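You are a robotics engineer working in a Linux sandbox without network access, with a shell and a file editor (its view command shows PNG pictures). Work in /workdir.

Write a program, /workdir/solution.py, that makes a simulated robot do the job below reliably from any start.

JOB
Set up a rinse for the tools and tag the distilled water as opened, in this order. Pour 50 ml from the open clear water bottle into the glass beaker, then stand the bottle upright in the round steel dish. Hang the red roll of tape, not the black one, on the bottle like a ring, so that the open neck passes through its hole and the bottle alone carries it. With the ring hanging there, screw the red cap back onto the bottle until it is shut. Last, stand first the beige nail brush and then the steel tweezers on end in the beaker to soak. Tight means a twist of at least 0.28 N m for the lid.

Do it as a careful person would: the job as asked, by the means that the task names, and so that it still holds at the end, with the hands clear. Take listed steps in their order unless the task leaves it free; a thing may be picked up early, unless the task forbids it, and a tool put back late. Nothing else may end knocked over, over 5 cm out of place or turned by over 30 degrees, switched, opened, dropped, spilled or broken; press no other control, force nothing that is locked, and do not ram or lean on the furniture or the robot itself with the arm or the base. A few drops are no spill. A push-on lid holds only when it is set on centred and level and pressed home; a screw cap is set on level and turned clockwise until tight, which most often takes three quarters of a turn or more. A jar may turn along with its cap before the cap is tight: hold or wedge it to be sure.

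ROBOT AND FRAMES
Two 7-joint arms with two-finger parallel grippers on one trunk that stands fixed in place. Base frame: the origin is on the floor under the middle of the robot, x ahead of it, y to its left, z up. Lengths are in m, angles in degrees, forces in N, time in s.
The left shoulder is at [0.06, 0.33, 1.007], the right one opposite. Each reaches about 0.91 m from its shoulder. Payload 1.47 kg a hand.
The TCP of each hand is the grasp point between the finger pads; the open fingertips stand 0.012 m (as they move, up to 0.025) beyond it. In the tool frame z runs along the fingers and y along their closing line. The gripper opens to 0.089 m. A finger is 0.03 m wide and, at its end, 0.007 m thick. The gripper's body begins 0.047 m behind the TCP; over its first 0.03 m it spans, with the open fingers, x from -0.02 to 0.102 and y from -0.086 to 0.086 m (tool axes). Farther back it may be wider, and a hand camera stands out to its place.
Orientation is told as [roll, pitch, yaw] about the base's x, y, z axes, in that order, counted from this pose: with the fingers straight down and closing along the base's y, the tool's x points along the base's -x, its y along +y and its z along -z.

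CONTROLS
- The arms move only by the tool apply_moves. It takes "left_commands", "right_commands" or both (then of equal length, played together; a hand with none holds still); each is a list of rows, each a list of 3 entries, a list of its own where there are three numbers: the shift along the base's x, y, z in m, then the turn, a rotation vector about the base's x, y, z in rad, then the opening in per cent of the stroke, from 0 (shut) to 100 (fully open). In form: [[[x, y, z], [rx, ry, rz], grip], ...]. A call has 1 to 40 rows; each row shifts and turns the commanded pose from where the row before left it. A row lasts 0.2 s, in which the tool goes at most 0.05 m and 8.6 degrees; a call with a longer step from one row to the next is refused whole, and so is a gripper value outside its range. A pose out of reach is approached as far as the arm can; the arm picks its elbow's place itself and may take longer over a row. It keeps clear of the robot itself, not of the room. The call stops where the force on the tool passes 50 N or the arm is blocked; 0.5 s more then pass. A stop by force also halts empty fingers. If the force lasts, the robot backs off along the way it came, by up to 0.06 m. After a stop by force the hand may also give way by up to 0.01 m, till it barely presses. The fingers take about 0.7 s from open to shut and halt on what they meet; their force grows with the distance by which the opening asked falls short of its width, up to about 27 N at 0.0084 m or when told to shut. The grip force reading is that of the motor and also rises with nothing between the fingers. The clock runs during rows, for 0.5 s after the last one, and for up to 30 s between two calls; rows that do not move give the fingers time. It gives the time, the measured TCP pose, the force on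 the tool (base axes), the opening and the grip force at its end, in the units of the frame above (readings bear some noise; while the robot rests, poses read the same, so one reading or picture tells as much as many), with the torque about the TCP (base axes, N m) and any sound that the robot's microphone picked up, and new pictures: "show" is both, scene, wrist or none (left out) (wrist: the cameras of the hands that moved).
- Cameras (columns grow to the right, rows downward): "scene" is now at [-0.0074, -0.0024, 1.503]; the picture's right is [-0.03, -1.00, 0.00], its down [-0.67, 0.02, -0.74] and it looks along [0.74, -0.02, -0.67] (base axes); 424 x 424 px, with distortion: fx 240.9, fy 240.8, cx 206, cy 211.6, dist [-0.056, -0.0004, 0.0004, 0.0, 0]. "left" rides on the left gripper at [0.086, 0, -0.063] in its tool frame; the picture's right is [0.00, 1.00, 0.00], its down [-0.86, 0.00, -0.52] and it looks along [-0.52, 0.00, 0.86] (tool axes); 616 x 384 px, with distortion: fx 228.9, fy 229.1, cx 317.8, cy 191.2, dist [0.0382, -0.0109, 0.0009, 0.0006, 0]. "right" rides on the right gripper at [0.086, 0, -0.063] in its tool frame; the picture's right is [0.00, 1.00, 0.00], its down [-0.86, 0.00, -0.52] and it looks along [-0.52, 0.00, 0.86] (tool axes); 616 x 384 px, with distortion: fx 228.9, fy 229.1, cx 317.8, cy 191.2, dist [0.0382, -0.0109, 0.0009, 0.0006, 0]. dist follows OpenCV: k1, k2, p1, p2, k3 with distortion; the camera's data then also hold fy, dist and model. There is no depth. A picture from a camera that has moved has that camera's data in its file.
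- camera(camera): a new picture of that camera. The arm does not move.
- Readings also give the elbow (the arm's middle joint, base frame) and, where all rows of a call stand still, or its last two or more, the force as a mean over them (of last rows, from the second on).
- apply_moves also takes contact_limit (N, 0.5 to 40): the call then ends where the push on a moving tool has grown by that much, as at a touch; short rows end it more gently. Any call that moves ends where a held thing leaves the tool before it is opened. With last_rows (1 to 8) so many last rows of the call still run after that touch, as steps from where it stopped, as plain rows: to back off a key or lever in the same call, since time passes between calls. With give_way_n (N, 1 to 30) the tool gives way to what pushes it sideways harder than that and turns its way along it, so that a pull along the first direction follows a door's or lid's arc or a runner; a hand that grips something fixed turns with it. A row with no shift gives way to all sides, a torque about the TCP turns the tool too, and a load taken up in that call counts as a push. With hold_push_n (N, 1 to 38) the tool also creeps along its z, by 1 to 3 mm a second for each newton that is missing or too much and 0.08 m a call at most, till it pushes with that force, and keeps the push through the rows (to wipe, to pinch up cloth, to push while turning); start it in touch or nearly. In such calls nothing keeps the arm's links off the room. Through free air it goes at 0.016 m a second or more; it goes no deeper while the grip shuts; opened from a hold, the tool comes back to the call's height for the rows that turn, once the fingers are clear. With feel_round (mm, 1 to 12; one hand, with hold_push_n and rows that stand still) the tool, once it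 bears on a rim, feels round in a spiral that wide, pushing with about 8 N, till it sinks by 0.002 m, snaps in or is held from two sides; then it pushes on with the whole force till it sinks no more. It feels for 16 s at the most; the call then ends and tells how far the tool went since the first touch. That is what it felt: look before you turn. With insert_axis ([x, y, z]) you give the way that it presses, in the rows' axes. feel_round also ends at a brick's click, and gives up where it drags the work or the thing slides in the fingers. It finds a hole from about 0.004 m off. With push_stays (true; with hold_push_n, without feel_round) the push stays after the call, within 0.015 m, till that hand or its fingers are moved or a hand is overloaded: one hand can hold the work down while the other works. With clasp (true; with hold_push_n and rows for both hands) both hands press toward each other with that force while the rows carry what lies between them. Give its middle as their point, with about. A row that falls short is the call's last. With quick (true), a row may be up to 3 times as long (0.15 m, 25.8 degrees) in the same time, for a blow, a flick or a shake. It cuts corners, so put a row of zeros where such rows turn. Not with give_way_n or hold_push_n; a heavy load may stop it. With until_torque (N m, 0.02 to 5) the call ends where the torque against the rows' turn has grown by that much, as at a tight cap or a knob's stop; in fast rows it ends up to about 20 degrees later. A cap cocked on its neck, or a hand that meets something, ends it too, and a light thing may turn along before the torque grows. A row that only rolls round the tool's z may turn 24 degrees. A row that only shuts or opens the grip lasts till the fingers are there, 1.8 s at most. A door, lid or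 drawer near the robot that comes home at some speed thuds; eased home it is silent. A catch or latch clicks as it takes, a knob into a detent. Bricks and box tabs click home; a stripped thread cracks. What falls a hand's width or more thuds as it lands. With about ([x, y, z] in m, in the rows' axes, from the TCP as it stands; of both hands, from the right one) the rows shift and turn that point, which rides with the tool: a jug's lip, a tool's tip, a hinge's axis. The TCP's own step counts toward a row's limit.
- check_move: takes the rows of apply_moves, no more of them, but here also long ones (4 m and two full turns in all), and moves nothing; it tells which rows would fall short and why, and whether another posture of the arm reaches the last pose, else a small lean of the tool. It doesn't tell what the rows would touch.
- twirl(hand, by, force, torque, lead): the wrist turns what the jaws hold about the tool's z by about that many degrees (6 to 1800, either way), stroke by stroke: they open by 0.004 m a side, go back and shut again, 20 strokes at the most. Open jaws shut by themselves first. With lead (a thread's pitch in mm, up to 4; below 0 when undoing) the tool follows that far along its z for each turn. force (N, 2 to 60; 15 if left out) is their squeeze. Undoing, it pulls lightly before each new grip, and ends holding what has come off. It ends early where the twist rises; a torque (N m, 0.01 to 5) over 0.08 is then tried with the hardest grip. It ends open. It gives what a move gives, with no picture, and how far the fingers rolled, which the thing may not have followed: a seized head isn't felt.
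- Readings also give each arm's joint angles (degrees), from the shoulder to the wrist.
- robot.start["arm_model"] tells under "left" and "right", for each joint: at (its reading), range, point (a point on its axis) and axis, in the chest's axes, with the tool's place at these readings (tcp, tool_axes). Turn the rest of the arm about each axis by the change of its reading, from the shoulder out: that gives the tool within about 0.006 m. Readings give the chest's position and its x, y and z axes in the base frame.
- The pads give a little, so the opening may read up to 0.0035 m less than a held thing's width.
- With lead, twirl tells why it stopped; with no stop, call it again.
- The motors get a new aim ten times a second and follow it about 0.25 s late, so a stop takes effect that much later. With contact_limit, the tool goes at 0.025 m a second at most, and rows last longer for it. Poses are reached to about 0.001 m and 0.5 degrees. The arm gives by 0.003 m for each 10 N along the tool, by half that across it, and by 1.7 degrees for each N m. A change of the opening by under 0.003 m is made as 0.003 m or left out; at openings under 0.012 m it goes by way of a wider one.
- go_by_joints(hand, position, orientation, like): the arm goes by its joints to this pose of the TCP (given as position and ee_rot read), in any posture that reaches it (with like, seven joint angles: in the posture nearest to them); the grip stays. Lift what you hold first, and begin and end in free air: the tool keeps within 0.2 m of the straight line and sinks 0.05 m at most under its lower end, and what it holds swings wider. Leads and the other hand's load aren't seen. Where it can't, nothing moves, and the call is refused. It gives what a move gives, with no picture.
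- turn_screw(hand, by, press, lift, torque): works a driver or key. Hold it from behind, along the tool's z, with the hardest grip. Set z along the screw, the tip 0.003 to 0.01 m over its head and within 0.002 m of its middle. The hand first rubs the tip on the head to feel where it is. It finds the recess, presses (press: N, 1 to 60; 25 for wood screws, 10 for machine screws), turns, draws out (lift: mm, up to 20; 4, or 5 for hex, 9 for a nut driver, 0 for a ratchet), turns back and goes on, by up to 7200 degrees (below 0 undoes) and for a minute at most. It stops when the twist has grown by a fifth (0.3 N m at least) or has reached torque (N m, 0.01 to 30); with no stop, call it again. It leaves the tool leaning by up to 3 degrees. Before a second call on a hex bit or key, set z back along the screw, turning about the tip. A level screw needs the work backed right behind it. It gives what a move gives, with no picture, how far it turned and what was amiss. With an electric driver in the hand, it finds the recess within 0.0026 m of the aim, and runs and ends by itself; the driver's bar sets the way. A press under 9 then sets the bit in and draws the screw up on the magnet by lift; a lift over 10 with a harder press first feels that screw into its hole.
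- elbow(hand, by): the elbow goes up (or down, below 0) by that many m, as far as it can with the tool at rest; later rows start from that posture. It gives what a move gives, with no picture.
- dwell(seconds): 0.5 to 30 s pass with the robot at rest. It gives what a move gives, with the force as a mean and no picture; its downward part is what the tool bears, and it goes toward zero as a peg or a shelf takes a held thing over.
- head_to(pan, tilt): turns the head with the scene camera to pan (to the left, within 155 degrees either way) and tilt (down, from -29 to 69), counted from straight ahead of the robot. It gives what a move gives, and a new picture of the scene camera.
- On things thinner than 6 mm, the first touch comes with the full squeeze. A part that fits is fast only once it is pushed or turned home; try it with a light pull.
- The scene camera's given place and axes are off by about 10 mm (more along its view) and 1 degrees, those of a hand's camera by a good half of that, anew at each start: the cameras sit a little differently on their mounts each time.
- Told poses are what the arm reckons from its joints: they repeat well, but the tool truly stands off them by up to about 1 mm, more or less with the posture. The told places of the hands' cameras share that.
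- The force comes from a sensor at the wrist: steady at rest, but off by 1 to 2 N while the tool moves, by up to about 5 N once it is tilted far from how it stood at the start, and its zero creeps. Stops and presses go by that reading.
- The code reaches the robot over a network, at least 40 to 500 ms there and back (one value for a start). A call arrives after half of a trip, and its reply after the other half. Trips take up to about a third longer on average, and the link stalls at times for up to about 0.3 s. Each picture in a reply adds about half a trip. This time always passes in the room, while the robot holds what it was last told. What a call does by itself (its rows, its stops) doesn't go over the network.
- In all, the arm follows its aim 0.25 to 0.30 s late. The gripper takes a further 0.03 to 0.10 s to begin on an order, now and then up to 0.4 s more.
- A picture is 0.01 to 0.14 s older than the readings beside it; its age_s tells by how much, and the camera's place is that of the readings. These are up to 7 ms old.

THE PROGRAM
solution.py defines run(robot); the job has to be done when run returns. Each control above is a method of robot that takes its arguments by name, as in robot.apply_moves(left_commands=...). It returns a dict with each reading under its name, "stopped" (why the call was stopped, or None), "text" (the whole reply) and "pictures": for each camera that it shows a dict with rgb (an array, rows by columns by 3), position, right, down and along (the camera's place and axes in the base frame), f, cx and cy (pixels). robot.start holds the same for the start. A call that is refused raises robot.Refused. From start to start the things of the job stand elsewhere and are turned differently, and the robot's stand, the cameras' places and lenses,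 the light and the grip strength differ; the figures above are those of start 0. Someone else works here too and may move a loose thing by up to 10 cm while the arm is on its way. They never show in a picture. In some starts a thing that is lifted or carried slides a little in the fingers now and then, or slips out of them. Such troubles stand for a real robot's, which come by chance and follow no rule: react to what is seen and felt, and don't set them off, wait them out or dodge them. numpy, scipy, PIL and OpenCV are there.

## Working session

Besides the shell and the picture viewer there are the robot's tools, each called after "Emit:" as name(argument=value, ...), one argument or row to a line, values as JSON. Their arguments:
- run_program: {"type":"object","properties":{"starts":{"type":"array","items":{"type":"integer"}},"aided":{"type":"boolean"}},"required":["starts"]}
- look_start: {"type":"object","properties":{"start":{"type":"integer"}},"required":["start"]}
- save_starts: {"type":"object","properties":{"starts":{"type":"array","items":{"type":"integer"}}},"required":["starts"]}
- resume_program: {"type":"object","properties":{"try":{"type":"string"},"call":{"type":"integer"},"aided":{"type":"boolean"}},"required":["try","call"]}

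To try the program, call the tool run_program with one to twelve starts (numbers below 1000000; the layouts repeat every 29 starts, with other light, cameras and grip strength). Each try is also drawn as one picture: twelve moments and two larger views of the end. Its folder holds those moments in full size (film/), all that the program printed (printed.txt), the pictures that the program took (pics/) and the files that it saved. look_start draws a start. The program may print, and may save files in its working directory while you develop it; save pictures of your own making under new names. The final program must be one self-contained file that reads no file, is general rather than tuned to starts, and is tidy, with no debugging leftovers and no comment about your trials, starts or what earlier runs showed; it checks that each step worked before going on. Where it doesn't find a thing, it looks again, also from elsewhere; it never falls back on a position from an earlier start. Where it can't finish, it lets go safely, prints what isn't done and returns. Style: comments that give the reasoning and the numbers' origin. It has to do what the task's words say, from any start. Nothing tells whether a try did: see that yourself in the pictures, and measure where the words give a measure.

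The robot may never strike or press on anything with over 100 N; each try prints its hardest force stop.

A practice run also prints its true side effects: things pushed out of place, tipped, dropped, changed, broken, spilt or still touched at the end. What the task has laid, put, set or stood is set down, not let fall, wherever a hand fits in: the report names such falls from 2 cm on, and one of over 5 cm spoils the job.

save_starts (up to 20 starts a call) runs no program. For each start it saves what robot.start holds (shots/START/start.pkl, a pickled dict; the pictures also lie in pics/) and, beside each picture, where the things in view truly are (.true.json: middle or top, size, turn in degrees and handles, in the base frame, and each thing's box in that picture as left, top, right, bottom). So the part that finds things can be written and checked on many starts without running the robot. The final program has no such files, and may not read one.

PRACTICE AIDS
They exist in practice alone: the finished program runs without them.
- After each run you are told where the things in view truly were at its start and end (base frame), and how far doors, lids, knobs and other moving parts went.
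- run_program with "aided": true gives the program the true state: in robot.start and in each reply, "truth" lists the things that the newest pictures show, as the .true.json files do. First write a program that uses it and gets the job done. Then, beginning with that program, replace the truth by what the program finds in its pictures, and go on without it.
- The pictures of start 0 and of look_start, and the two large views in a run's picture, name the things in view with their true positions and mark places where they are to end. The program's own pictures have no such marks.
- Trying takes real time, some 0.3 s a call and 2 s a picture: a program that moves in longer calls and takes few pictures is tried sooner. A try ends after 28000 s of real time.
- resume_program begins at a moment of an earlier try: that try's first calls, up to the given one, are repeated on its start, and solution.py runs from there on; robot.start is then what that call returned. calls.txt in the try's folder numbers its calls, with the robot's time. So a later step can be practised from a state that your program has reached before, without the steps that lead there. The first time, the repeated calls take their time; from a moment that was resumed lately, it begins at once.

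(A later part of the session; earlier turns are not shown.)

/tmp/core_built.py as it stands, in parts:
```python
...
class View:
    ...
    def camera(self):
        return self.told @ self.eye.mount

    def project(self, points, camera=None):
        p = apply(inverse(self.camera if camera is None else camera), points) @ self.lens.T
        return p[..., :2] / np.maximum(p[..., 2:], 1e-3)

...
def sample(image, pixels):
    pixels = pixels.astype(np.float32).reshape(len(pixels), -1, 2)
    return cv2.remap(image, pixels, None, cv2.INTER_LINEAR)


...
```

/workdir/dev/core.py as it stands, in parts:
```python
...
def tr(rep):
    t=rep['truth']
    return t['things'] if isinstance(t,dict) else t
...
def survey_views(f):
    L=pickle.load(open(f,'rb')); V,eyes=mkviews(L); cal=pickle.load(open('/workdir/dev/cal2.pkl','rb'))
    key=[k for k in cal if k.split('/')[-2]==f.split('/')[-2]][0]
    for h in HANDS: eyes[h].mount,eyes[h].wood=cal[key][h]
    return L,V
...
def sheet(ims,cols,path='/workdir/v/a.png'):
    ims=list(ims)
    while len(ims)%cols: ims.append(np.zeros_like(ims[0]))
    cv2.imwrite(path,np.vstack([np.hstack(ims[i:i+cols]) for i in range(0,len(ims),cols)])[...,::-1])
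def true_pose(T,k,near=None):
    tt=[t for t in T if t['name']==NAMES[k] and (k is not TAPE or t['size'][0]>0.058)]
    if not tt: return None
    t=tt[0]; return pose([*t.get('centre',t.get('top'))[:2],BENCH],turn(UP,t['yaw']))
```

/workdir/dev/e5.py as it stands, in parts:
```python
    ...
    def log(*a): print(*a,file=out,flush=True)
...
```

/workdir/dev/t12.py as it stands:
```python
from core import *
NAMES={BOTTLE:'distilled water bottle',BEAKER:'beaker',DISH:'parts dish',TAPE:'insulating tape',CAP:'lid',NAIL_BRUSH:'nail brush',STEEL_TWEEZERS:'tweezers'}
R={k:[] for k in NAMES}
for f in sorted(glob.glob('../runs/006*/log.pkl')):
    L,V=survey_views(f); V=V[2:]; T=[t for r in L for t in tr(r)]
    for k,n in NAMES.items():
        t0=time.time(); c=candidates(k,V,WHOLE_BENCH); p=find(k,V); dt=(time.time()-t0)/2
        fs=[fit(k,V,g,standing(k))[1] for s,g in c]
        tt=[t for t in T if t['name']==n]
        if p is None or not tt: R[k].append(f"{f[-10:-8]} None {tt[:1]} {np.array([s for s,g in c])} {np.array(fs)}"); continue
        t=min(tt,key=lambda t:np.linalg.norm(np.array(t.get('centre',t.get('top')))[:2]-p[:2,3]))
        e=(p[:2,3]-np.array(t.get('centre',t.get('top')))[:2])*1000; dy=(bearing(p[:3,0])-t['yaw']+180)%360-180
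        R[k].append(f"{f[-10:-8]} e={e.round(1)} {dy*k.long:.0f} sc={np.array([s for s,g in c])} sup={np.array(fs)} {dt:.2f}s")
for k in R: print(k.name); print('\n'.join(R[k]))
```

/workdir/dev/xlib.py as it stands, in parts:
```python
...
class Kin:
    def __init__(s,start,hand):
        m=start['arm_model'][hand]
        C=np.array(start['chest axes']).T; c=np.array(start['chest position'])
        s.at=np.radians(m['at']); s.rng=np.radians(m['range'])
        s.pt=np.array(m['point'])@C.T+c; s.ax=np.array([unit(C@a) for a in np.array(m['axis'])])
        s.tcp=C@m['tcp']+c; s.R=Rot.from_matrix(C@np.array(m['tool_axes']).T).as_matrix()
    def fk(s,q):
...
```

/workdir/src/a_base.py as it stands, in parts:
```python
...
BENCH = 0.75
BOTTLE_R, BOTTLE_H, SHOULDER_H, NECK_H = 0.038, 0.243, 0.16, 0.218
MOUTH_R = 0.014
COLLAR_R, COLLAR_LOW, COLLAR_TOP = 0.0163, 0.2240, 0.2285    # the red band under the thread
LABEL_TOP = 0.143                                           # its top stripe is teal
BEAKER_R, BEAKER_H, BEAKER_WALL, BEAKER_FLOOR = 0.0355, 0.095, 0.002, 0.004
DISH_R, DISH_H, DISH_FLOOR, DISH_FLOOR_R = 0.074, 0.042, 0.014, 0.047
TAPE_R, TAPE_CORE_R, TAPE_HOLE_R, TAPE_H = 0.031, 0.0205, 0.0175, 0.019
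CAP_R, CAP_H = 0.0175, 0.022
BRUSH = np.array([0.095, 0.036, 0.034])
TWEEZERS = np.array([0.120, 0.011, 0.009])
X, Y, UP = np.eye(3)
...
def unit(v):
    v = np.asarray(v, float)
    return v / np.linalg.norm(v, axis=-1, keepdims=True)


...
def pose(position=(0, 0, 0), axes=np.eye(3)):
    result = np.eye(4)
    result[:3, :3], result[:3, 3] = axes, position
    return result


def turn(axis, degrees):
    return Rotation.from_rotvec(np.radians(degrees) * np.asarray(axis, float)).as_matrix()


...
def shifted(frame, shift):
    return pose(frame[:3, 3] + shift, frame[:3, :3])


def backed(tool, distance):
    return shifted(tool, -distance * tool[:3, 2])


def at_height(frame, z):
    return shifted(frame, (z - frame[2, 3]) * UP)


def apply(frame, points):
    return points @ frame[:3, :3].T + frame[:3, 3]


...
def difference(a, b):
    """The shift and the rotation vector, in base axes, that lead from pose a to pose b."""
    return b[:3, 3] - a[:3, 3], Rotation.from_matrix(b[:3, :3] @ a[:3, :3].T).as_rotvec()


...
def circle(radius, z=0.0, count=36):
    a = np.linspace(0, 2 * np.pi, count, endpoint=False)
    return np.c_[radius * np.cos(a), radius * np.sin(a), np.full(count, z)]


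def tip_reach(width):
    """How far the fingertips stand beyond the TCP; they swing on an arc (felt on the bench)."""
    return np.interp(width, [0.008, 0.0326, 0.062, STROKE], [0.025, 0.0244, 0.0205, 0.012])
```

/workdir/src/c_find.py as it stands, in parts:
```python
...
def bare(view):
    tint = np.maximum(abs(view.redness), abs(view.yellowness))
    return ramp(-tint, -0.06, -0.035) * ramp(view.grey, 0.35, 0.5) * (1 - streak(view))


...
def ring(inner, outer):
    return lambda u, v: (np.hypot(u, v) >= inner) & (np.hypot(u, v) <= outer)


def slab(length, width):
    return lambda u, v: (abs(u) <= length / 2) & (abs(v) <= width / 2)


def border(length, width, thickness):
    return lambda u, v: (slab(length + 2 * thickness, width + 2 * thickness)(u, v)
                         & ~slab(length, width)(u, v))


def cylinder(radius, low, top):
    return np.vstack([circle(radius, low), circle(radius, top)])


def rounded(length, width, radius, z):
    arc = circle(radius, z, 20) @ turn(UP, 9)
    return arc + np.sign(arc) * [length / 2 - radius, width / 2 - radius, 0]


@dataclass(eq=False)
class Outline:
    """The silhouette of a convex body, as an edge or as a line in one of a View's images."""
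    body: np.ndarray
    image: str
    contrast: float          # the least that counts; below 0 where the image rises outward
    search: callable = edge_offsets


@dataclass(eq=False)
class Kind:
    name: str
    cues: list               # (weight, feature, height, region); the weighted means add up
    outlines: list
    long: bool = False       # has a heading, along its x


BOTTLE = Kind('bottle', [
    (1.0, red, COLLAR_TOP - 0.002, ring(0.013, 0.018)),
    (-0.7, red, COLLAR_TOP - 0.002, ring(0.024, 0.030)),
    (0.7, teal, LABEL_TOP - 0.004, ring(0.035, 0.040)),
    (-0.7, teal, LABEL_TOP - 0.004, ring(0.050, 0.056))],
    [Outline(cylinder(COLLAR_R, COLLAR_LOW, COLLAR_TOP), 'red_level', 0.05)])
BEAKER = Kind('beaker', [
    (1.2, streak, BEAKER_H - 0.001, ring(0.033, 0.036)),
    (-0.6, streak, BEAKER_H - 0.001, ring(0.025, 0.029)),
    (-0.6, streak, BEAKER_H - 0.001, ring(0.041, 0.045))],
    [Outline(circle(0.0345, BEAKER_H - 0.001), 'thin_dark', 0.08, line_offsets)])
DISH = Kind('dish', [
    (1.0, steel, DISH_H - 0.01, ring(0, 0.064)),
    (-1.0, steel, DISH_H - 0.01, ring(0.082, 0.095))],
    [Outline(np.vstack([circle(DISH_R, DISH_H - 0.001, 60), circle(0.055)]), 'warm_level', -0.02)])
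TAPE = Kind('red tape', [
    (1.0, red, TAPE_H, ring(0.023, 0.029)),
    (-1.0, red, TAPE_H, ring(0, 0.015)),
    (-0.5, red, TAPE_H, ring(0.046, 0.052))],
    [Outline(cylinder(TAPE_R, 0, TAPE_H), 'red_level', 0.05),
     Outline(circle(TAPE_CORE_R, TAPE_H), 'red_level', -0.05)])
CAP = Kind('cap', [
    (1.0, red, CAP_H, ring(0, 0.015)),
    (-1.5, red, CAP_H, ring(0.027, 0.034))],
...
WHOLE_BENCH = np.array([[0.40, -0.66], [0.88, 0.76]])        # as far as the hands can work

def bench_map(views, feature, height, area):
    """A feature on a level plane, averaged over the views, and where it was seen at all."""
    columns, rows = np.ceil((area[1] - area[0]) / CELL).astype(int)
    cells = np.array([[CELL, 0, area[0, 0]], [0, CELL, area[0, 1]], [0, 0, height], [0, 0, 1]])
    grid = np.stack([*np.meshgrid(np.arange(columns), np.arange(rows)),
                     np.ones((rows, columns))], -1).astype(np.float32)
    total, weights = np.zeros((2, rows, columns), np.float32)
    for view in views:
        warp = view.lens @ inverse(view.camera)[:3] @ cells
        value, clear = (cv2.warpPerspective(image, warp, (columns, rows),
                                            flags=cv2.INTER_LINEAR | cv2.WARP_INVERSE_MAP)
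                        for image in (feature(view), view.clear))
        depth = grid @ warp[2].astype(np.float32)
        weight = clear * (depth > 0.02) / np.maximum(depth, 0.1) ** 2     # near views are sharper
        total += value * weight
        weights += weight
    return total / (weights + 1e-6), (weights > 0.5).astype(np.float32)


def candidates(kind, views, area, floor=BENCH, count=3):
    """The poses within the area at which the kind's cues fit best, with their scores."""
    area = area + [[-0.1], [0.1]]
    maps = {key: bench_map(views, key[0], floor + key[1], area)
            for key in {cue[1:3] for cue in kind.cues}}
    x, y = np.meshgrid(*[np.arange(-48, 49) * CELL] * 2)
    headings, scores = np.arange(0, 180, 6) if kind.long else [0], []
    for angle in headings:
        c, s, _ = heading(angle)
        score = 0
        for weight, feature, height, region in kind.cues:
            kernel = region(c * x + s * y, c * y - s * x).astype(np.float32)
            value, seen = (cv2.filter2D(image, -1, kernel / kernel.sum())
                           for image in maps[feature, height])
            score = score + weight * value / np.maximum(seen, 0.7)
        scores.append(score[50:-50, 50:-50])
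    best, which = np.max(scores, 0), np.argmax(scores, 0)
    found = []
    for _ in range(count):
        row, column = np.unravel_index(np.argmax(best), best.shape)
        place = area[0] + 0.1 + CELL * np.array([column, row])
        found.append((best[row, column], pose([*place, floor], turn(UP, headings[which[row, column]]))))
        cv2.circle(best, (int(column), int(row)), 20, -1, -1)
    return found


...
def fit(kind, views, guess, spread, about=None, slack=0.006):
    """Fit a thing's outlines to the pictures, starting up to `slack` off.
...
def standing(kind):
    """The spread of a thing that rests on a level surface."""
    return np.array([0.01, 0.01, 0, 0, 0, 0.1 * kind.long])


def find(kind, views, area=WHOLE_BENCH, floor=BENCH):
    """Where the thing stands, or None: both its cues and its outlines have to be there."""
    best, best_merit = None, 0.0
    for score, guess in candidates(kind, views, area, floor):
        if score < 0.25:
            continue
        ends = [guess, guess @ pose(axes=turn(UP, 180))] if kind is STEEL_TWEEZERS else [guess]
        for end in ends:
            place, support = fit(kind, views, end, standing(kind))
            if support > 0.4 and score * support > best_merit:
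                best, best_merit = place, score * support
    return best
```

```bash
cd /workdir && cat > src/d_arm.py <<'E'

# ------------------------------------------------------------------------------- the arm model
# Bodies are sets of spheres (x, y, z, radius); obstacles are upright columns (x, y, radius, top).

NO_SPHERES = np.zeros((0, 4))
PALM = np.array([[0, y, -0.073, 0.026] for y in (-0.026, 0, 0.026)]
                + [[0, y, -0.115, 0.035] for y in (-0.015, 0.015)]
                + [[0, 0, z, 0.045] for z in (-0.16, -0.21, -0.26)]
                + [[0.09, 0, -0.08, 0.027], [0.06, 0, -0.11, 0.012],      # the camera on its stalk
                   [-0.042, 0, -0.108, 0.026]])                           # the box opposite it
POSTS = np.array([[-0.03, 0, 0.08, 1.6], [0.06, 0.33, 0.06, 1.07], [0.06, -0.33, 0.06, 1.07]])
CLUTTER = 0.03               # the small things that lie about near the job are lower than this
HIGH = 1.12                  # a TCP up here carries the tools well over everything


def finger_spheres(width):
    tip, inner = tip_reach(width), width / 2
    one = np.array([[x, inner + 0.0035, tip - 0.004, 0.004] for x in (-0.011, 0.011)]
                   + [[x, inner + 0.0065, tip - 0.022, 0.007] for x in (-0.009, 0.009)]
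                   + [[0, inner + 0.008, tip - 0.048, 0.014],
                      [0, 0.048 + 0.337 * width, tip - 0.083, 0.012]])
    return np.vstack([one, one * [1, -1, 1, 1]])


def placed(frames, spheres):
    """Spheres given in a frame's own axes, for one frame or a stack of them."""
    centres = spheres[:, :3] @ np.swapaxes(frames[..., :3, :3], -1, -2) + frames[..., None, :3, 3]
    return np.concatenate([centres, np.broadcast_to(spheres[:, 3:], centres.shape[:-1] + (1,))], -1)


def column_gap(spheres, columns):
    if not len(columns) or not spheres.shape[-2]:
        return np.ones(spheres.shape[:-2])
    s = spheres[..., None, :]
    out = np.hypot(s[..., 0] - columns[:, 0], s[..., 1] - columns[:, 1]) - columns[:, 2]
    over = s[..., 2] - columns[:, 3]
    gap = np.where((out > 0) & (over > 0), np.hypot(out, over), np.maximum(out, over))
    return (gap - s[..., 3]).min((-1, -2))


def sphere_gap(spheres, others):
    squares = ((spheres[..., :3] ** 2).sum(-1)[..., None] + (others[:, :3] ** 2).sum(-1)
               - 2 * spheres[..., :3] @ others[:, :3].T)
    return (np.sqrt(np.maximum(squares, 0)) - spheres[..., 3:] - others[:, 3]).min((-1, -2))


class Arm:
    """Forward and inverse kinematics, for many postures at once."""

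    def __init__(self, start, name):
        model = start['arm_model'][name]
        chest = pose(start['chest position'], np.array(start['chest axes']).T)
        self.at = np.radians(model['at'])
        self.points = apply(chest, np.array(model['point']))
        self.axes = unit(np.array(model['axis']) @ chest[:3, :3].T)
        self.tool = chest @ pose(
            model['tcp'], Rotation.from_matrix(np.array(model['tool_axes']).T).as_matrix())
        self.twists = np.zeros((7, 4, 4))
        for twist, axis, point in zip(self.twists, self.axes, self.points):
            twist[:3, :3] = np.cross(np.eye(3), axis)
            twist[:3, 3] = -np.cross(axis, point)
        # The elbow is straight at 23 degrees, and folds the arm onto itself beyond about 160.
        limits = np.array(model['range'], float) + [3, -3]
        limits[3], limits[5, 1] = (28, 162), 150
        self.low, self.high = np.radians(limits).T

    def forward(self, q):
        """The tool's pose, and each joint's point and axis."""
        frame, points, axes = np.eye(4), [], []
        for twist, point, axis, angle in zip(self.twists, self.points, self.axes, (q - self.at).T):
            angle = angle[:, None, None]
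            frame = frame @ (np.eye(4) + np.sin(angle) * twist + (1 - np.cos(angle)) * (twist @ twist))
            points.append(frame[:, :3, :3] @ point + frame[:, :3, 3])
            axes.append(frame[:, :3, :3] @ axis)
        return frame @ self.tool, np.stack(points, 1), np.stack(axes, 1)

    def solve(self, targets, q, steps):
        """Damped least-norm steps toward the targets, which is how the rows move the arm too."""
        for step in range(steps + 1):
            tool, points, axes = self.forward(q)
            spin = 0.5 * np.cross(tool[:, :3, :3], targets[:, :3, :3], axis=1).sum(2)
            error = np.c_[targets[:, :3, 3] - tool[:, :3, 3], 0.3 * spin]
            if step == steps:
                facing = np.einsum('nij,nij->n', tool[:, :3, :3], targets[:, :3, :3]) > 2
                return q, facing & (np.linalg.norm(error, axis=1) < 0.001)
            slopes = np.concatenate([np.cross(axes, tool[:, None, :3, 3] - points), 0.3 * axes], 2)
            change = (slopes @ np.linalg.solve(np.swapaxes(slopes, 1, 2) @ slopes + 1e-4 * np.eye(6),
                                               error[..., None]))[..., 0]
            change /= np.maximum(1, abs(change).max(1, keepdims=True) / 0.5)
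            q = np.clip(q + change, self.low, self.high)

    def links(self, q):
        """Spheres over the upper arm, the elbow, the forearm and the wrist."""
        points = self.forward(q.reshape(-1, 7))[1]
        shoulder, elbow, wrist = points[:, 0], points[:, 3], points[:, 5]
        centres = [(shoulder + elbow) / 2] + [elbow + s * (wrist - elbow) for s in np.linspace(0, 1, 5)]
        radii = np.broadcast_to([[0.06], [0.07], [0.06], [0.06], [0.06], [0.055]], (len(points), 6, 1))
        return np.concatenate([np.stack(centres, 1), radii], 2).reshape(*q.shape[:-1], 6, 4)


# ------------------------------------------------------------------------------ planning moves

@dataclass
class Leg:
    """A straight move to a pose. `near` names the things that the hand is meant to come up to."""
    tool: np.ndarray
    width: float
    load: np.ndarray = None  # spheres in tool axes
    near: tuple = ()


@dataclass
class Option:
    """One way of doing something: its legs, how much it is disliked, and the caller's note."""
    legs: list
    cost: float = 0.0
    note: object = None


def between(a, b, step=0.035, degrees=14):
    """Poses along the straight move from a to b, without a itself."""
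    shift, spin = difference(a, b)
    count = int(np.ceil(max(np.linalg.norm(shift) / step,
                            np.degrees(np.linalg.norm(spin)) / degrees, 1e-6)))
    shares = np.arange(1, count + 1)[:, None] / count
    poses = np.tile(np.eye(4), (count, 1, 1))
    poses[:, :3, :3] = Rotation.from_rotvec(shares * spin).as_matrix() @ a[:3, :3]
    poses[:, :3, 3] = a[:3, 3] + shares * shift
    return poses


def tightness(gap):
    """The cost of passing this closely: none beyond 3 cm, and ruled out under 2 mm."""
    return np.where(gap < 0.002, np.inf, 2 * np.clip(1 - gap / 0.03, 0, 1) ** 2)


class Planner:
    """Weighs moves of one arm against the bench, the things on it and the other arm."""

    def __init__(self, arm, other_arm, columns, front):
        self.arm, self.other_arm, self.columns, self.front = arm, other_arm, columns, front

    def columns_but(self, near=()):
        return np.vstack([NO_SPHERES] + [c for kind, c in self.columns.items() if kind not in near])

    def bench_gap(self, spheres):
        out = self.front - spheres[..., 0]
        over = spheres[..., 2] - BENCH - CLUTTER
        gap = np.where((out > 0) & (over > 0), np.hypot(out, over), np.maximum(out, over))
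        return (gap - spheres[..., 3]).min(-1)

    def hand_gap(self, poses, leg):
        """How much room the hand and its load have at each pose."""
        tips = np.vstack([finger_spheres(leg.width), NO_SPHERES if leg.load is None else leg.load])
        body = placed(poses, np.vstack([PALM, tips]))
        low = body[..., :len(PALM), :] if leg.near else body
        return np.min([column_gap(body, self.columns_but(leg.near)), self.bench_gap(low) + 0.01,
                       column_gap(body, POSTS), sphere_gap(body, self.other_arm) - 0.005], 0)

    def link_gap(self, q):
        links = self.arm.links(q)
        return np.min([column_gap(links, self.columns_but()), self.bench_gap(links),
                       column_gap(links[..., :4, :], POSTS[:1]), column_gap(links[..., 4:, :], POSTS),
                       sphere_gap(links, self.other_arm) - 0.01], 0)

    def path(self, start, legs):
        """The poses along the legs, and the least room that the hand has on the way."""
        poses, gap = [start[None]], 1.0
        for leg in legs:
            poses.append(between(poses[-1][-1], leg.tool))
            gap = min(gap, self.hand_gap(poses[-1], leg).min())
        return np.concatenate(poses), gap

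    def follow(self, paths, q):
        """Follow each path from its posture. Returns the costs and the last postures."""
        length = max(map(len, paths))
        poses = np.stack([path[np.minimum(np.arange(length), len(path) - 1)] for path in paths])
        postures, cost = [q], np.zeros(len(q))
        for k in range(1, length):
            live = np.isfinite(cost) & (k < np.array([len(path) for path in paths]))
            q = q.copy()
            if live.any():
                q[live], reached = self.arm.solve(poses[live, k], q[live], 5)
                cost[live] += np.where(reached, 0, np.inf)
            postures.append(q)
        postures = np.stack(postures, 1)
        live = np.isfinite(cost)
        if live.any():
            way = postures[live]
            margin = np.degrees(np.minimum(way - self.arm.low, self.arm.high - way)[:, 1:].min((1, 2)))
            jump = np.degrees(abs(np.diff(way, axis=1)).max((1, 2)))     # large near a singularity
            cost[live] += (np.clip(1 - margin / 20, 0, 1) ** 2 + np.clip(jump / 20 - 1, 0, None)
                           + tightness(self.link_gap(way).min(1) - 0.005))
        return cost, q

    def gate(self, tool):
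        """A pose high over the given one, and near enough for the wrist to get up there."""
        high = at_height(tool, max(tool[2, 3], HIGH))
        wrist = backed(high, 0.247)[:3, 3] - self.arm.points[0]
        room = np.sqrt(max(0.6 ** 2 - wrist[2] ** 2, 0.09))
        return shifted(high, -unit(wrist * [1, 1, 0]) * max(np.hypot(*wrist[:2]) - room, 0))

    def shortlist(self, options, count=20):
        rated = [(option.cost + tightness(self.path(option.legs[0].tool, option.legs)[1]), option)
                 for option in options]
        rated = sorted((r for r in rated if np.isfinite(r[0])), key=lambda r: r[0])
        return rated[:count]

    def by_rows(self, here, q, first, rated):
        """Ways that keep the arm's posture: (cost, option, poses on the way, last posture).

        `first` is a leg that stays where the hand is; it tells what the hand is now close to.
        """
        ways = []
        for cost, option in rated:
            entry = option.legs[0]
            rise = shifted(here, max(entry.tool[2, 3] - here[2, 3], 0.05) * UP)
            for extra, via in ((0, []), (0.15, [rise]), (0.15, [self.gate(entry.tool)]),
                               (0.3, [self.gate(here), self.gate(entry.tool)]),
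                               (0.4, [rise, self.gate(here), self.gate(entry.tool)])):
                lead = [Leg(tool, entry.width, entry.load) for tool in via] + [entry]
                if via and np.allclose(via[0][:2, 3], here[:2, 3]):
                    lead[0].near = first.near
                poses, gap = self.path(here, lead)
                # A hand that is close to something already may move on, only not closer still.
                had = self.hand_gap(here[None], lead[0])[0]
                extra += tightness(gap + max(0.03 - had, 0) * (gap > had - 0.001))
                if np.isfinite(extra):
                    poses = np.concatenate([poses, self.path(entry.tool, option.legs[1:])[0][1:]])
                    ways.append((cost + extra + 0.01 * len(poses), option, via, poses))
        if not ways:
            return []
        costs, ends = self.follow([way[3] for way in ways], np.tile(q, (len(ways), 1)))
        return [(way[0] + cost, way[1], way[2], end)
                for way, cost, end in zip(ways, costs, ends) if np.isfinite(cost)]

    def by_joints(self, q, rated, seeds=28):
        """Ways that begin in a new posture: (cost, option, that posture, last posture)."""
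        starts = []
        for cost, option in rated:
            entry = option.legs[0]
            gate = self.gate(entry.tool)
            poses, gap = self.path(gate, [Leg(gate, entry.width, entry.load)] + option.legs)
            if gap >= 0.002:
                starts.append((cost + 0.01 * len(poses), option, poses))
        if not starts:
            return []
        index = np.repeat(np.arange(len(starts)), seeds)
        guesses = np.random.default_rng(0).uniform(self.arm.low, self.arm.high, (len(index), 7))
        guesses[:, :3] *= 0.6                                  # keeps the elbow mostly up
        postures, reached = self.arm.solve(np.stack([starts[i][2][0] for i in index]), guesses, 25)
        index, postures = index[reached], postures[reached]
        if not len(index):
            return []
        costs, ends = self.follow([starts[i][2] for i in index], postures)
        elbow_height = self.arm.links(ends)[:, 1, 2]
        costs += 0.5 + 0.12 * abs(postures - q).max(1) + 3 * np.clip(1.1 - elbow_height, 0, None)
        return [(starts[i][0] + cost, starts[i][1], posture, end)
                for i, cost, posture, end in zip(index, costs, postures, ends) if np.isfinite(cost)]

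    def joint_route(self, start, goal, leg):
        """Postures from one to the other, by way of a third where the direct swing is not clear.

        Each swing also meets go_by_joints' own bounds, so that it has no reason to go round.
        """
        spread = np.linspace(0, 1, 150)[:, None] * np.random.default_rng(0).normal(size=(150, 7))
        middles = np.clip((start + goal) / 2 + spread, self.arm.low + 0.1, self.arm.high - 0.1)
        shares = np.linspace(0, 1, 13)[:, None]

        def clear(a, b):
            q = a[:, None] + shares * (b - a)[:, None]
            poses = self.arm.forward(q.reshape(-1, 7))[0].reshape(*q.shape[:2], 4, 4)
            p = poses[..., :3, 3]
            line = p[:, :1] + shares * (p[:, -1:] - p[:, :1])
            return ((np.linalg.norm(p - line, axis=2).max(1) < 0.19)
                    & (p[..., 2].min(1) > np.minimum(p[:, 0, 2], p[:, -1, 2]) - 0.045)
                    & (self.hand_gap(poses, leg).min(1) > 0.03) & (self.link_gap(q).min(1) > 0.015))

        if clear(start[None], goal[None])[0]:
            return [goal]
        good = clear(np.tile(start, (150, 1)), middles) & clear(middles, np.tile(goal, (150, 1)))
        return [middles[np.argmax(good)], goal] if good.any() else None

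E
python - <<'E'
import re
s=open('/workdir/src/a_base.py').read()
s=s.replace("COLLAR_R, COLLAR_LOW, COLLAR_TOP = 0.0163, 0.2240, 0.2285 ","COLLAR_R, COLLAR_LOW, COLLAR_TOP = 0.0170, 0.2195, 0.2235 ")
s=s.replace("DISH_R, DISH_H, DISH_FLOOR, DISH_FLOOR_R = 0.074, 0.042, 0.014, 0.047","DISH_R, DISH_H, DISH_FLOOR, DISH_FLOOR_R = 0.0755, 0.042, 0.014, 0.047")
open('/workdir/src/a_base.py','w').write(s)
s=open('/workdir/src/c_find.py').read()
a=s.index("@dataclass(eq=False)\nclass Kind"); b=s.index("def bench_map")
s=s[:a]+'''@dataclass(eq=False)
class Kind:
    name: str
    cues: list               # (weight, feature, height, region); the weighted means add up
    outlines: list
    columns: list            # what it fills when it stands: (place along its x, radius, height)
    spheres: list = ()       # what it fills when it is carried
    long: bool = False       # whether it has a heading, along its x


def red_body(radius, low, top):
    return Outline(cylinder(radius, low, top), 'red_level', 0.05)


# The red outlines show up to 1 mm inside the true size, as the sides shade off toward them.
BOTTLE = Kind(
    'bottle',
    [(1.0, red, COLLAR_TOP - 0.002, ring(0.013, 0.018)),
     (-0.7, red, COLLAR_TOP - 0.002, ring(0.024, 0.030)),
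     (0.7, teal, LABEL_TOP - 0.004, ring(0.035, 0.040)),
     (-0.7, teal, LABEL_TOP - 0.004, ring(0.050, 0.056))],
    [red_body(COLLAR_R, COLLAR_LOW, COLLAR_TOP)],
    [(0, BOTTLE_R, 0.18), (0, TAPE_R, 0.225), (0, CAP_R, BOTTLE_H + 0.006)],
    [[0, 0, h, BOTTLE_R] for h in (0.04, 0.07, 0.1, 0.13, SHOULDER_H)]
    + [[0, 0, 0.195, 0.023], [0, 0, 0.226, 0.018]] + [[*p, 0.01] for p in circle(0.029, 0.01, 8)])
BEAKER = Kind(
    'beaker',
    [(1.2, streak, BEAKER_H, ring(0.033, 0.036)),
     (-0.6, streak, BEAKER_H, ring(0.025, 0.029)),
     (-0.6, streak, BEAKER_H, ring(0.041, 0.045))],
    [Outline(circle(0.0347, BEAKER_H), 'thin_dark', 0.08, line_offsets)],
    [(0, BEAKER_R + 0.003, BEAKER_H)])
DISH = Kind(
    'dish',
    [(1.0, steel, DISH_H - 0.01, ring(0, 0.064)),
     (-1.0, steel, DISH_H - 0.01, ring(0.082, 0.095))],
    [Outline(circle(DISH_R, DISH_H, 60), 'warm_level', -0.03)],
    [(0, DISH_R, DISH_H)])
TAPE = Kind(
    'red tape',
    [(1.0, red, TAPE_H, ring(0.023, 0.029)),
     (-1.0, red, TAPE_H, ring(0, 0.015)),
     (-0.3, red, TAPE_H, ring(0.046, 0.052))],
    [red_body(0.0305, 0.0005, TAPE_H), Outline(circle(TAPE_CORE_R, TAPE_H), 'red_level', -0.05)],
    [(0, TAPE_R, TAPE_H)],
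    [[*p, 0.011] for p in circle(0.022, TAPE_H / 2, 8)])
CAP = Kind(
    'cap',
    [(1.0, red, CAP_H, ring(0, 0.015)),
     (-1.5, red, CAP_H, ring(0.027, 0.034))],
    [red_body(0.0163, 0.0005, CAP_H - 0.0005)],
    [(0, CAP_R, CAP_H)],
    [[0, 0, CAP_H / 2, 0.019]])
NAIL_BRUSH = Kind(
    'nail brush',
    [(1.0, beige, BRUSH[2] - 0.004, slab(0.088, 0.030)),
     (-1.0, beige, BRUSH[2] - 0.004, border(0.105, 0.048, 0.008))],
    [Outline(np.vstack([rounded(0.095, 0.036, 0.011, z) for z in (0.021, 0.030)]
                       + [rounded(0.089, 0.030, 0.008, BRUSH[2])]), 'red_level', 0.02)],
    [(x, 0.02, BRUSH[2]) for x in (-0.03, -0.01, 0.01, 0.03)],
    [[x, 0, BRUSH[2] / 2, 0.021] for x in (-0.03, -0.01, 0.01, 0.03)], long=True)
STEEL_TWEEZERS = Kind(                                       # their x points to the tips
    'tweezers',
    [(1.0, streak, 0.004, slab(0.100, 0.007)),
     (-1.0, cluttered, 0.004, border(0.140, 0.024, 0.008))],
    [Outline(np.array([[x, side * y, z] for side in (1, -1)
                       for x, y, heights in ((-0.06, 0.0012, (0, 0.009)), (0.02, 0.0042, (0, 0.009)),
                                             (0.06, 0.0055, (0.004, 0.005))) for z in heights]),
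             'grey', -0.04)],
    [(x, 0.008, TWEEZERS[2]) for x in np.linspace(-0.055, 0.055, 8)],
    [[x, 0, TWEEZERS[2] / 2, 0.007] for x in np.linspace(-0.054, 0.054, 7)], long=True)
KINDS = (BOTTLE, BEAKER, DISH, TAPE, CAP, NAIL_BRUSH, STEEL_TWEEZERS)

CELL = 0.002
REACH = np.array([[0.36, -0.76], [0.88, 0.76]])              # the area in which the hands can work


'''+s[b:]
s=s.replace('''            kernel = region(c * x + s * y, c * y - s * x).astype(np.float32)
''','''            kernel = region(c * x + s * y, c * y - s * x).astype(np.float32)
            rows, columns = (np.argmax(kernel.any(axis)) for axis in (1, 0))
            kernel = kernel[rows:len(x) - rows, columns:len(x) - columns]
''')
a=s.index("def find(")
s=s[:a]+'''def from_closed_end(views, guess):
    """Place the tweezers by their closed end, which is dark and abrupt; the tips fade away."""
    along, across = np.arange(-0.1, 0.1005, 0.001), np.arange(-0.014, 0.0145, 0.001)
    points = apply(guess, np.stack(np.meshgrid(across, along, 0.004), -1)[:, :, 0, [1, 0, 2]])
    total, weights = np.zeros((2, len(along)))
    for view in views:
        pixels = view.project(points)
        grey = sample(view.grey, pixels)
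        around = np.maximum(grey[:, :4].mean(1), grey[:, -4:].mean(1)) + 0.02
        weight = (sample(view.clear, pixels).min(1) > 0.99) / apart_3d(view.camera, guess) ** 4
        total += weight * np.clip(1 - grey[:, 8:-8].min(1) / around, 0, 0.4)
        weights += weight
    dark = total / (weights + 1e-6)
    # What the darkness is weighed with, in mm from the closed end: bare, body, arms, tips, bare.
    pattern = np.repeat([-1 / 8, 1 / 16, 0.5 / 74, 0, -0.3 / 8], [8, 16, 74, 32, 8])
    scores = np.array([np.correlate(profile, pattern) for profile in (dark, dark[::-1])])
    flipped, start = np.unravel_index(np.argmax(scores), scores.shape)
    middle = along[start + 8] - 0.0005 + TWEEZERS[0] / 2
    return guess @ pose(axes=turn(UP, 180 * flipped)) @ pose(middle * X)


def find(kind, views, area, floor=BENCH):
    """Where the thing stands, or None: both its cues and its outlines have to be there."""
    best, best_merit = None, 0.0
    for score, guess in candidates(kind, views, area, floor):
        if score < 0.25:
            continue
        spread = standing(kind)
        if kind is STEEL_TWEEZERS:
            guess, spread[0] = from_closed_end(views, guess), 0
        place, support = fit(kind, views, guess, spread)
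        if support > 0.4 and score * support > best_merit:
            best, best_merit = place, score * support
    return best


def bench_area(views):
    """The corners of the bench's front part, where there is bare wood and so room for things."""
    wood = bench_map(views, bare, BENCH, REACH)[0] > 0.5
    front = np.argmax(wood.mean(0) > 0.3)
    rows = np.nonzero(wood[:, front + 10:front + 100].mean(1) > 0.3)[0]
    low = REACH[0] + CELL * np.array([front, rows[0]])
    return np.array([low, [min(low[0] + 0.36, REACH[1, 0]), REACH[0, 1] + CELL * rows[-1]]])

'''
s=s.replace("apart_3d(view.camera, guess)","np.linalg.norm(view.camera[:3, 3] - guess[:3, 3])")
open('/workdir/src/c_find.py','w').write(s)
s=open('/workdir/dev/t12.py').read()
s=s.replace("    for k,n in NAMES.items():","    WHOLE_BENCH=bench_area(V); print(WHOLE_BENCH.ravel())\n    for k,n in NAMES.items():\n        if k not in (BOTTLE,DISH,STEEL_TWEEZERS): continue")
open('/workdir/dev/t12.py','w').write(s)
E
cd dev; python t12.py
```

```text
[ 0.5  -0.55  0.86  0.71]Traceback (most recent call last):
  File "/workdir/dev/t12.py", line 9, in <module>
    t0=time.time(); c=candidates(k,V,WHOLE_BENCH); p=find(k,V); dt=(time.time()-t0)/2
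                                                     ~~~~^^^^^
TypeError: find() missing 1 required positional argument: 'area'
```

```bash
cd /workdir/dev; sed -i 's/find(k,V);/find(k,V,WHOLE_BENCH);/' t12.py; python t12.py
```

```text
[ 0.5  -0.55  0.86  0.71]
[ 0.5  -0.55  0.86  0.71]
[ 0.45 -0.55  0.81  0.71]
[ 0.5  -0.6   0.86  0.66]
[ 0.45 -0.55  0.81  0.71]
[ 0.5  -0.6   0.86  0.66]
[ 0.5  -0.55  0.86  0.71]
[ 0.5  -0.55  0.86  0.71]
[ 0.5  -0.55  0.86  0.71]
[ 0.55 -0.61  0.88  0.66]
[ 0.45 -0.6   0.81  0.66]
[ 0.5  -0.55  0.86  0.71]
bottle
29 e=[ 0.9 -0.5] -0 sc=[0.36 0.18 0.18] sup=[0.78 0.16 0.2 ] 0.23s
30 None [{'name': 'distilled water bottle', 'centre': [0.538, -0.078, 0.871], 'size': [0.076, 0.076, 0.243], 'yaw': -71.0, 'tilt': 0, 'foot_top_z': [0.75, 0.993]}] [0.2  0.19 0.19] [0.19 0.16 0.65]
31 e=[ 0.8 -0.7] -0 sc=[0.25 0.2  0.18] sup=[0.62 0.19 0.23] 0.20s
32 None [{'name': 'distilled water bottle', 'centre': [0.567, -0.057, 0.871], 'size': [0.076, 0.076, 0.243], 'yaw': 170.0, 'tilt': 0, 'foot_top_z': [0.75, 0.993]}] [0.16 0.16 0.15] [0.71 0.11 0.19]
33 None [{'name': 'distilled water bottle', 'centre': [0.565, -0.025, 0.871], 'size': [0.076, 0.076, 0.243], 'yaw': 39.0, 'tilt': 0, 'foot_top_z': [0.75, 0.993]}] [0.2  0.2  0.19] [0.19 0.76 0.25]
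34 e=[ 1.  -1.4] 0 sc=[0.29 0.15 0.15] sup=[0.75 0.16 0.2 ] 0.20s
35 e=[ 1.2 -0.4] -0 sc=[0.26 0.17 0.16] sup=[0.71 0.18 0.14] 0.21s
36 e=[ 0.9 -0.6] 0 sc=[0.4  0.2  0.18] sup=[0.67 0.22 0.15] 0.20s
37 e=[ 2.3 -0.7] -0 sc=[0.4  0.17 0.17] sup=[0.74 0.37 0.19] 0.22s
38 e=[ 1.  -1.6] 0 sc=[0.28 0.15 0.14] sup=[0.77 0.03 0.13] 0.22s
39 e=[ 1.6 -1.2] 0 sc=[0.29 0.2  0.19] sup=[0.74 0.33 0.18] 0.22s
40 e=[2.6 1.1] -0 sc=[0.39 0.21 0.19] sup=[0.6  0.21 0.14] 0.23s
beaker

dish
29 e=[0.8 0.5] 0 sc=[0.86 0.6  0.49] sup=[0.83 0.23 0.12] 0.18s
30 e=[0.8 1.9] 0 sc=[0.87 0.6  0.49] sup=[0.9  0.23 0.14] 0.17s
31 e=[0.5 0.5] -0 sc=[0.92 0.53 0.48] sup=[0.91 0.21 0.11] 0.16s
32 e=[1.5 0.9] 0 sc=[0.87 0.59 0.49] sup=[0.86 0.21 0.1 ] 0.16s
33 e=[1.1 1.5] -0 sc=[0.95 0.58 0.49] sup=[0.94 0.2  0.07] 0.17s
34 e=[ 0.4 -0.2] 0 sc=[0.85 0.61 0.49] sup=[0.89 0.22 0.08] 0.16s
35 e=[2.3 0.6] 0 sc=[0.93 0.6  0.5 ] sup=[0.92 0.24 0.11] 0.13s
36 e=[0.6 1.4] 0 sc=[0.88 0.62 0.46] sup=[0.84 0.22 0.13] 0.14s
37 e=[1.4 1.3] -0 sc=[0.91 0.56 0.49] sup=[0.92 0.22 0.12] 0.17s
38 e=[ 0.7 -0.4] -0 sc=[0.96 0.51 0.46] sup=[0.96 0.1  0.12] 0.17s
39 e=[ 0.4 -0.1] 0 sc=[0.9  0.54 0.48] sup=[0.87 0.18 0.1 ] 0.17s
40 e=[1.2 0.2] 0 sc=[0.83 0.57 0.48] sup=[0.83 0.26 0.14] 0.18s
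red tape

cap

nail brush

tweezers
29 e=[0.5 0. ] 0 sc=[0.94 0.64 0.59] sup=[0.83 0.54 0.73] 1.90s
30 e=[-1.   2.1] 0 sc=[0.73 0.61 0.49] sup=[0.73 0.57 0.42] 1.59s
31 e=[ 1.6 -2.5] -0 sc=[0.72 0.56 0.48] sup=[0.74 0.47 0.41] 1.60s
32 e=[251.4 728.1] -117 sc=[0.65 0.5  0.48] sup=[0.53 0.59 0.48] 1.63s
33 e=[ 0.4 -1.6] -0 sc=[0.88 0.63 0.54] sup=[0.9  0.49 0.74] 1.68s
34 e=[ 1.9 -2. ] -1 sc=[0.64 0.51 0.48] sup=[0.47 0.51 0.56] 1.50s
35 e=[ 1.1 -2.5] -0 sc=[0.82 0.66 0.48] sup=[0.9  0.51 0.8 ] 1.42s
36 e=[ -8.3 -10.3] -0 sc=[0.77 0.62 0.42] sup=[0.91 0.5  0.62] 1.89s
37 e=[ 2.5 -1.5] -0 sc=[0.75 0.53 0.42] sup=[0.75 0.4  0.65] 1.68s
38 e=[ 2.4 -4.8] 0 sc=[0.79 0.68 0.51] sup=[0.8  0.5  0.47] 1.65s
39 e=[ 0.8 -0.2] -1 sc=[0.62 0.61 0.49] sup=[0.48 0.62 0.51] 1.55s
40 e=[0.8 0.5] 0 sc=[0.8  0.61 0.52] sup=[0.76 0.53 0.64] 1.49s
```

```bash
cd /workdir; wc -l src/*.py; cd dev; cat > t15.py <<'E'
from core import *
rows=[]
for n in (30,32,33,36):
    L,V=survey_views(f'../runs/006_start{n}/log.pkl'); V=V[2:]; T=[t for r in L for t in tr(r)]
    g=lambda a:cv2.resize(np.dstack([np.clip(a*255,0,255).astype(np.uint8)]*3),(256,256),interpolation=cv2.INTER_NEAREST)
    p=true_pose(T,BOTTLE); A=p[:2,3]+np.array([[-0.064],[0.064]])
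    for f,h in ((red,0.2215),(teal,0.139),(teal,0.128)): rows.append(g(bench_map(V,f,BENCH+h,A)[0]))
    p=true_pose(T,STEEL_TWEEZERS); A=p[:2,3]+np.array([[-0.1],[0.1]])
    for f,h in ((streak,0.004),(cluttered,0.004),(lambda v:v.grey*0.7,0.004)): rows.append(g(bench_map(V,f,BENCH+h,A)[0]))
sheet(rows,6)
E
python t15.py
```

```text
  130 src/a_base.py
  261 src/b_camera.py
  302 src/c_find.py
  283 src/d_arm.py
  976 total
```

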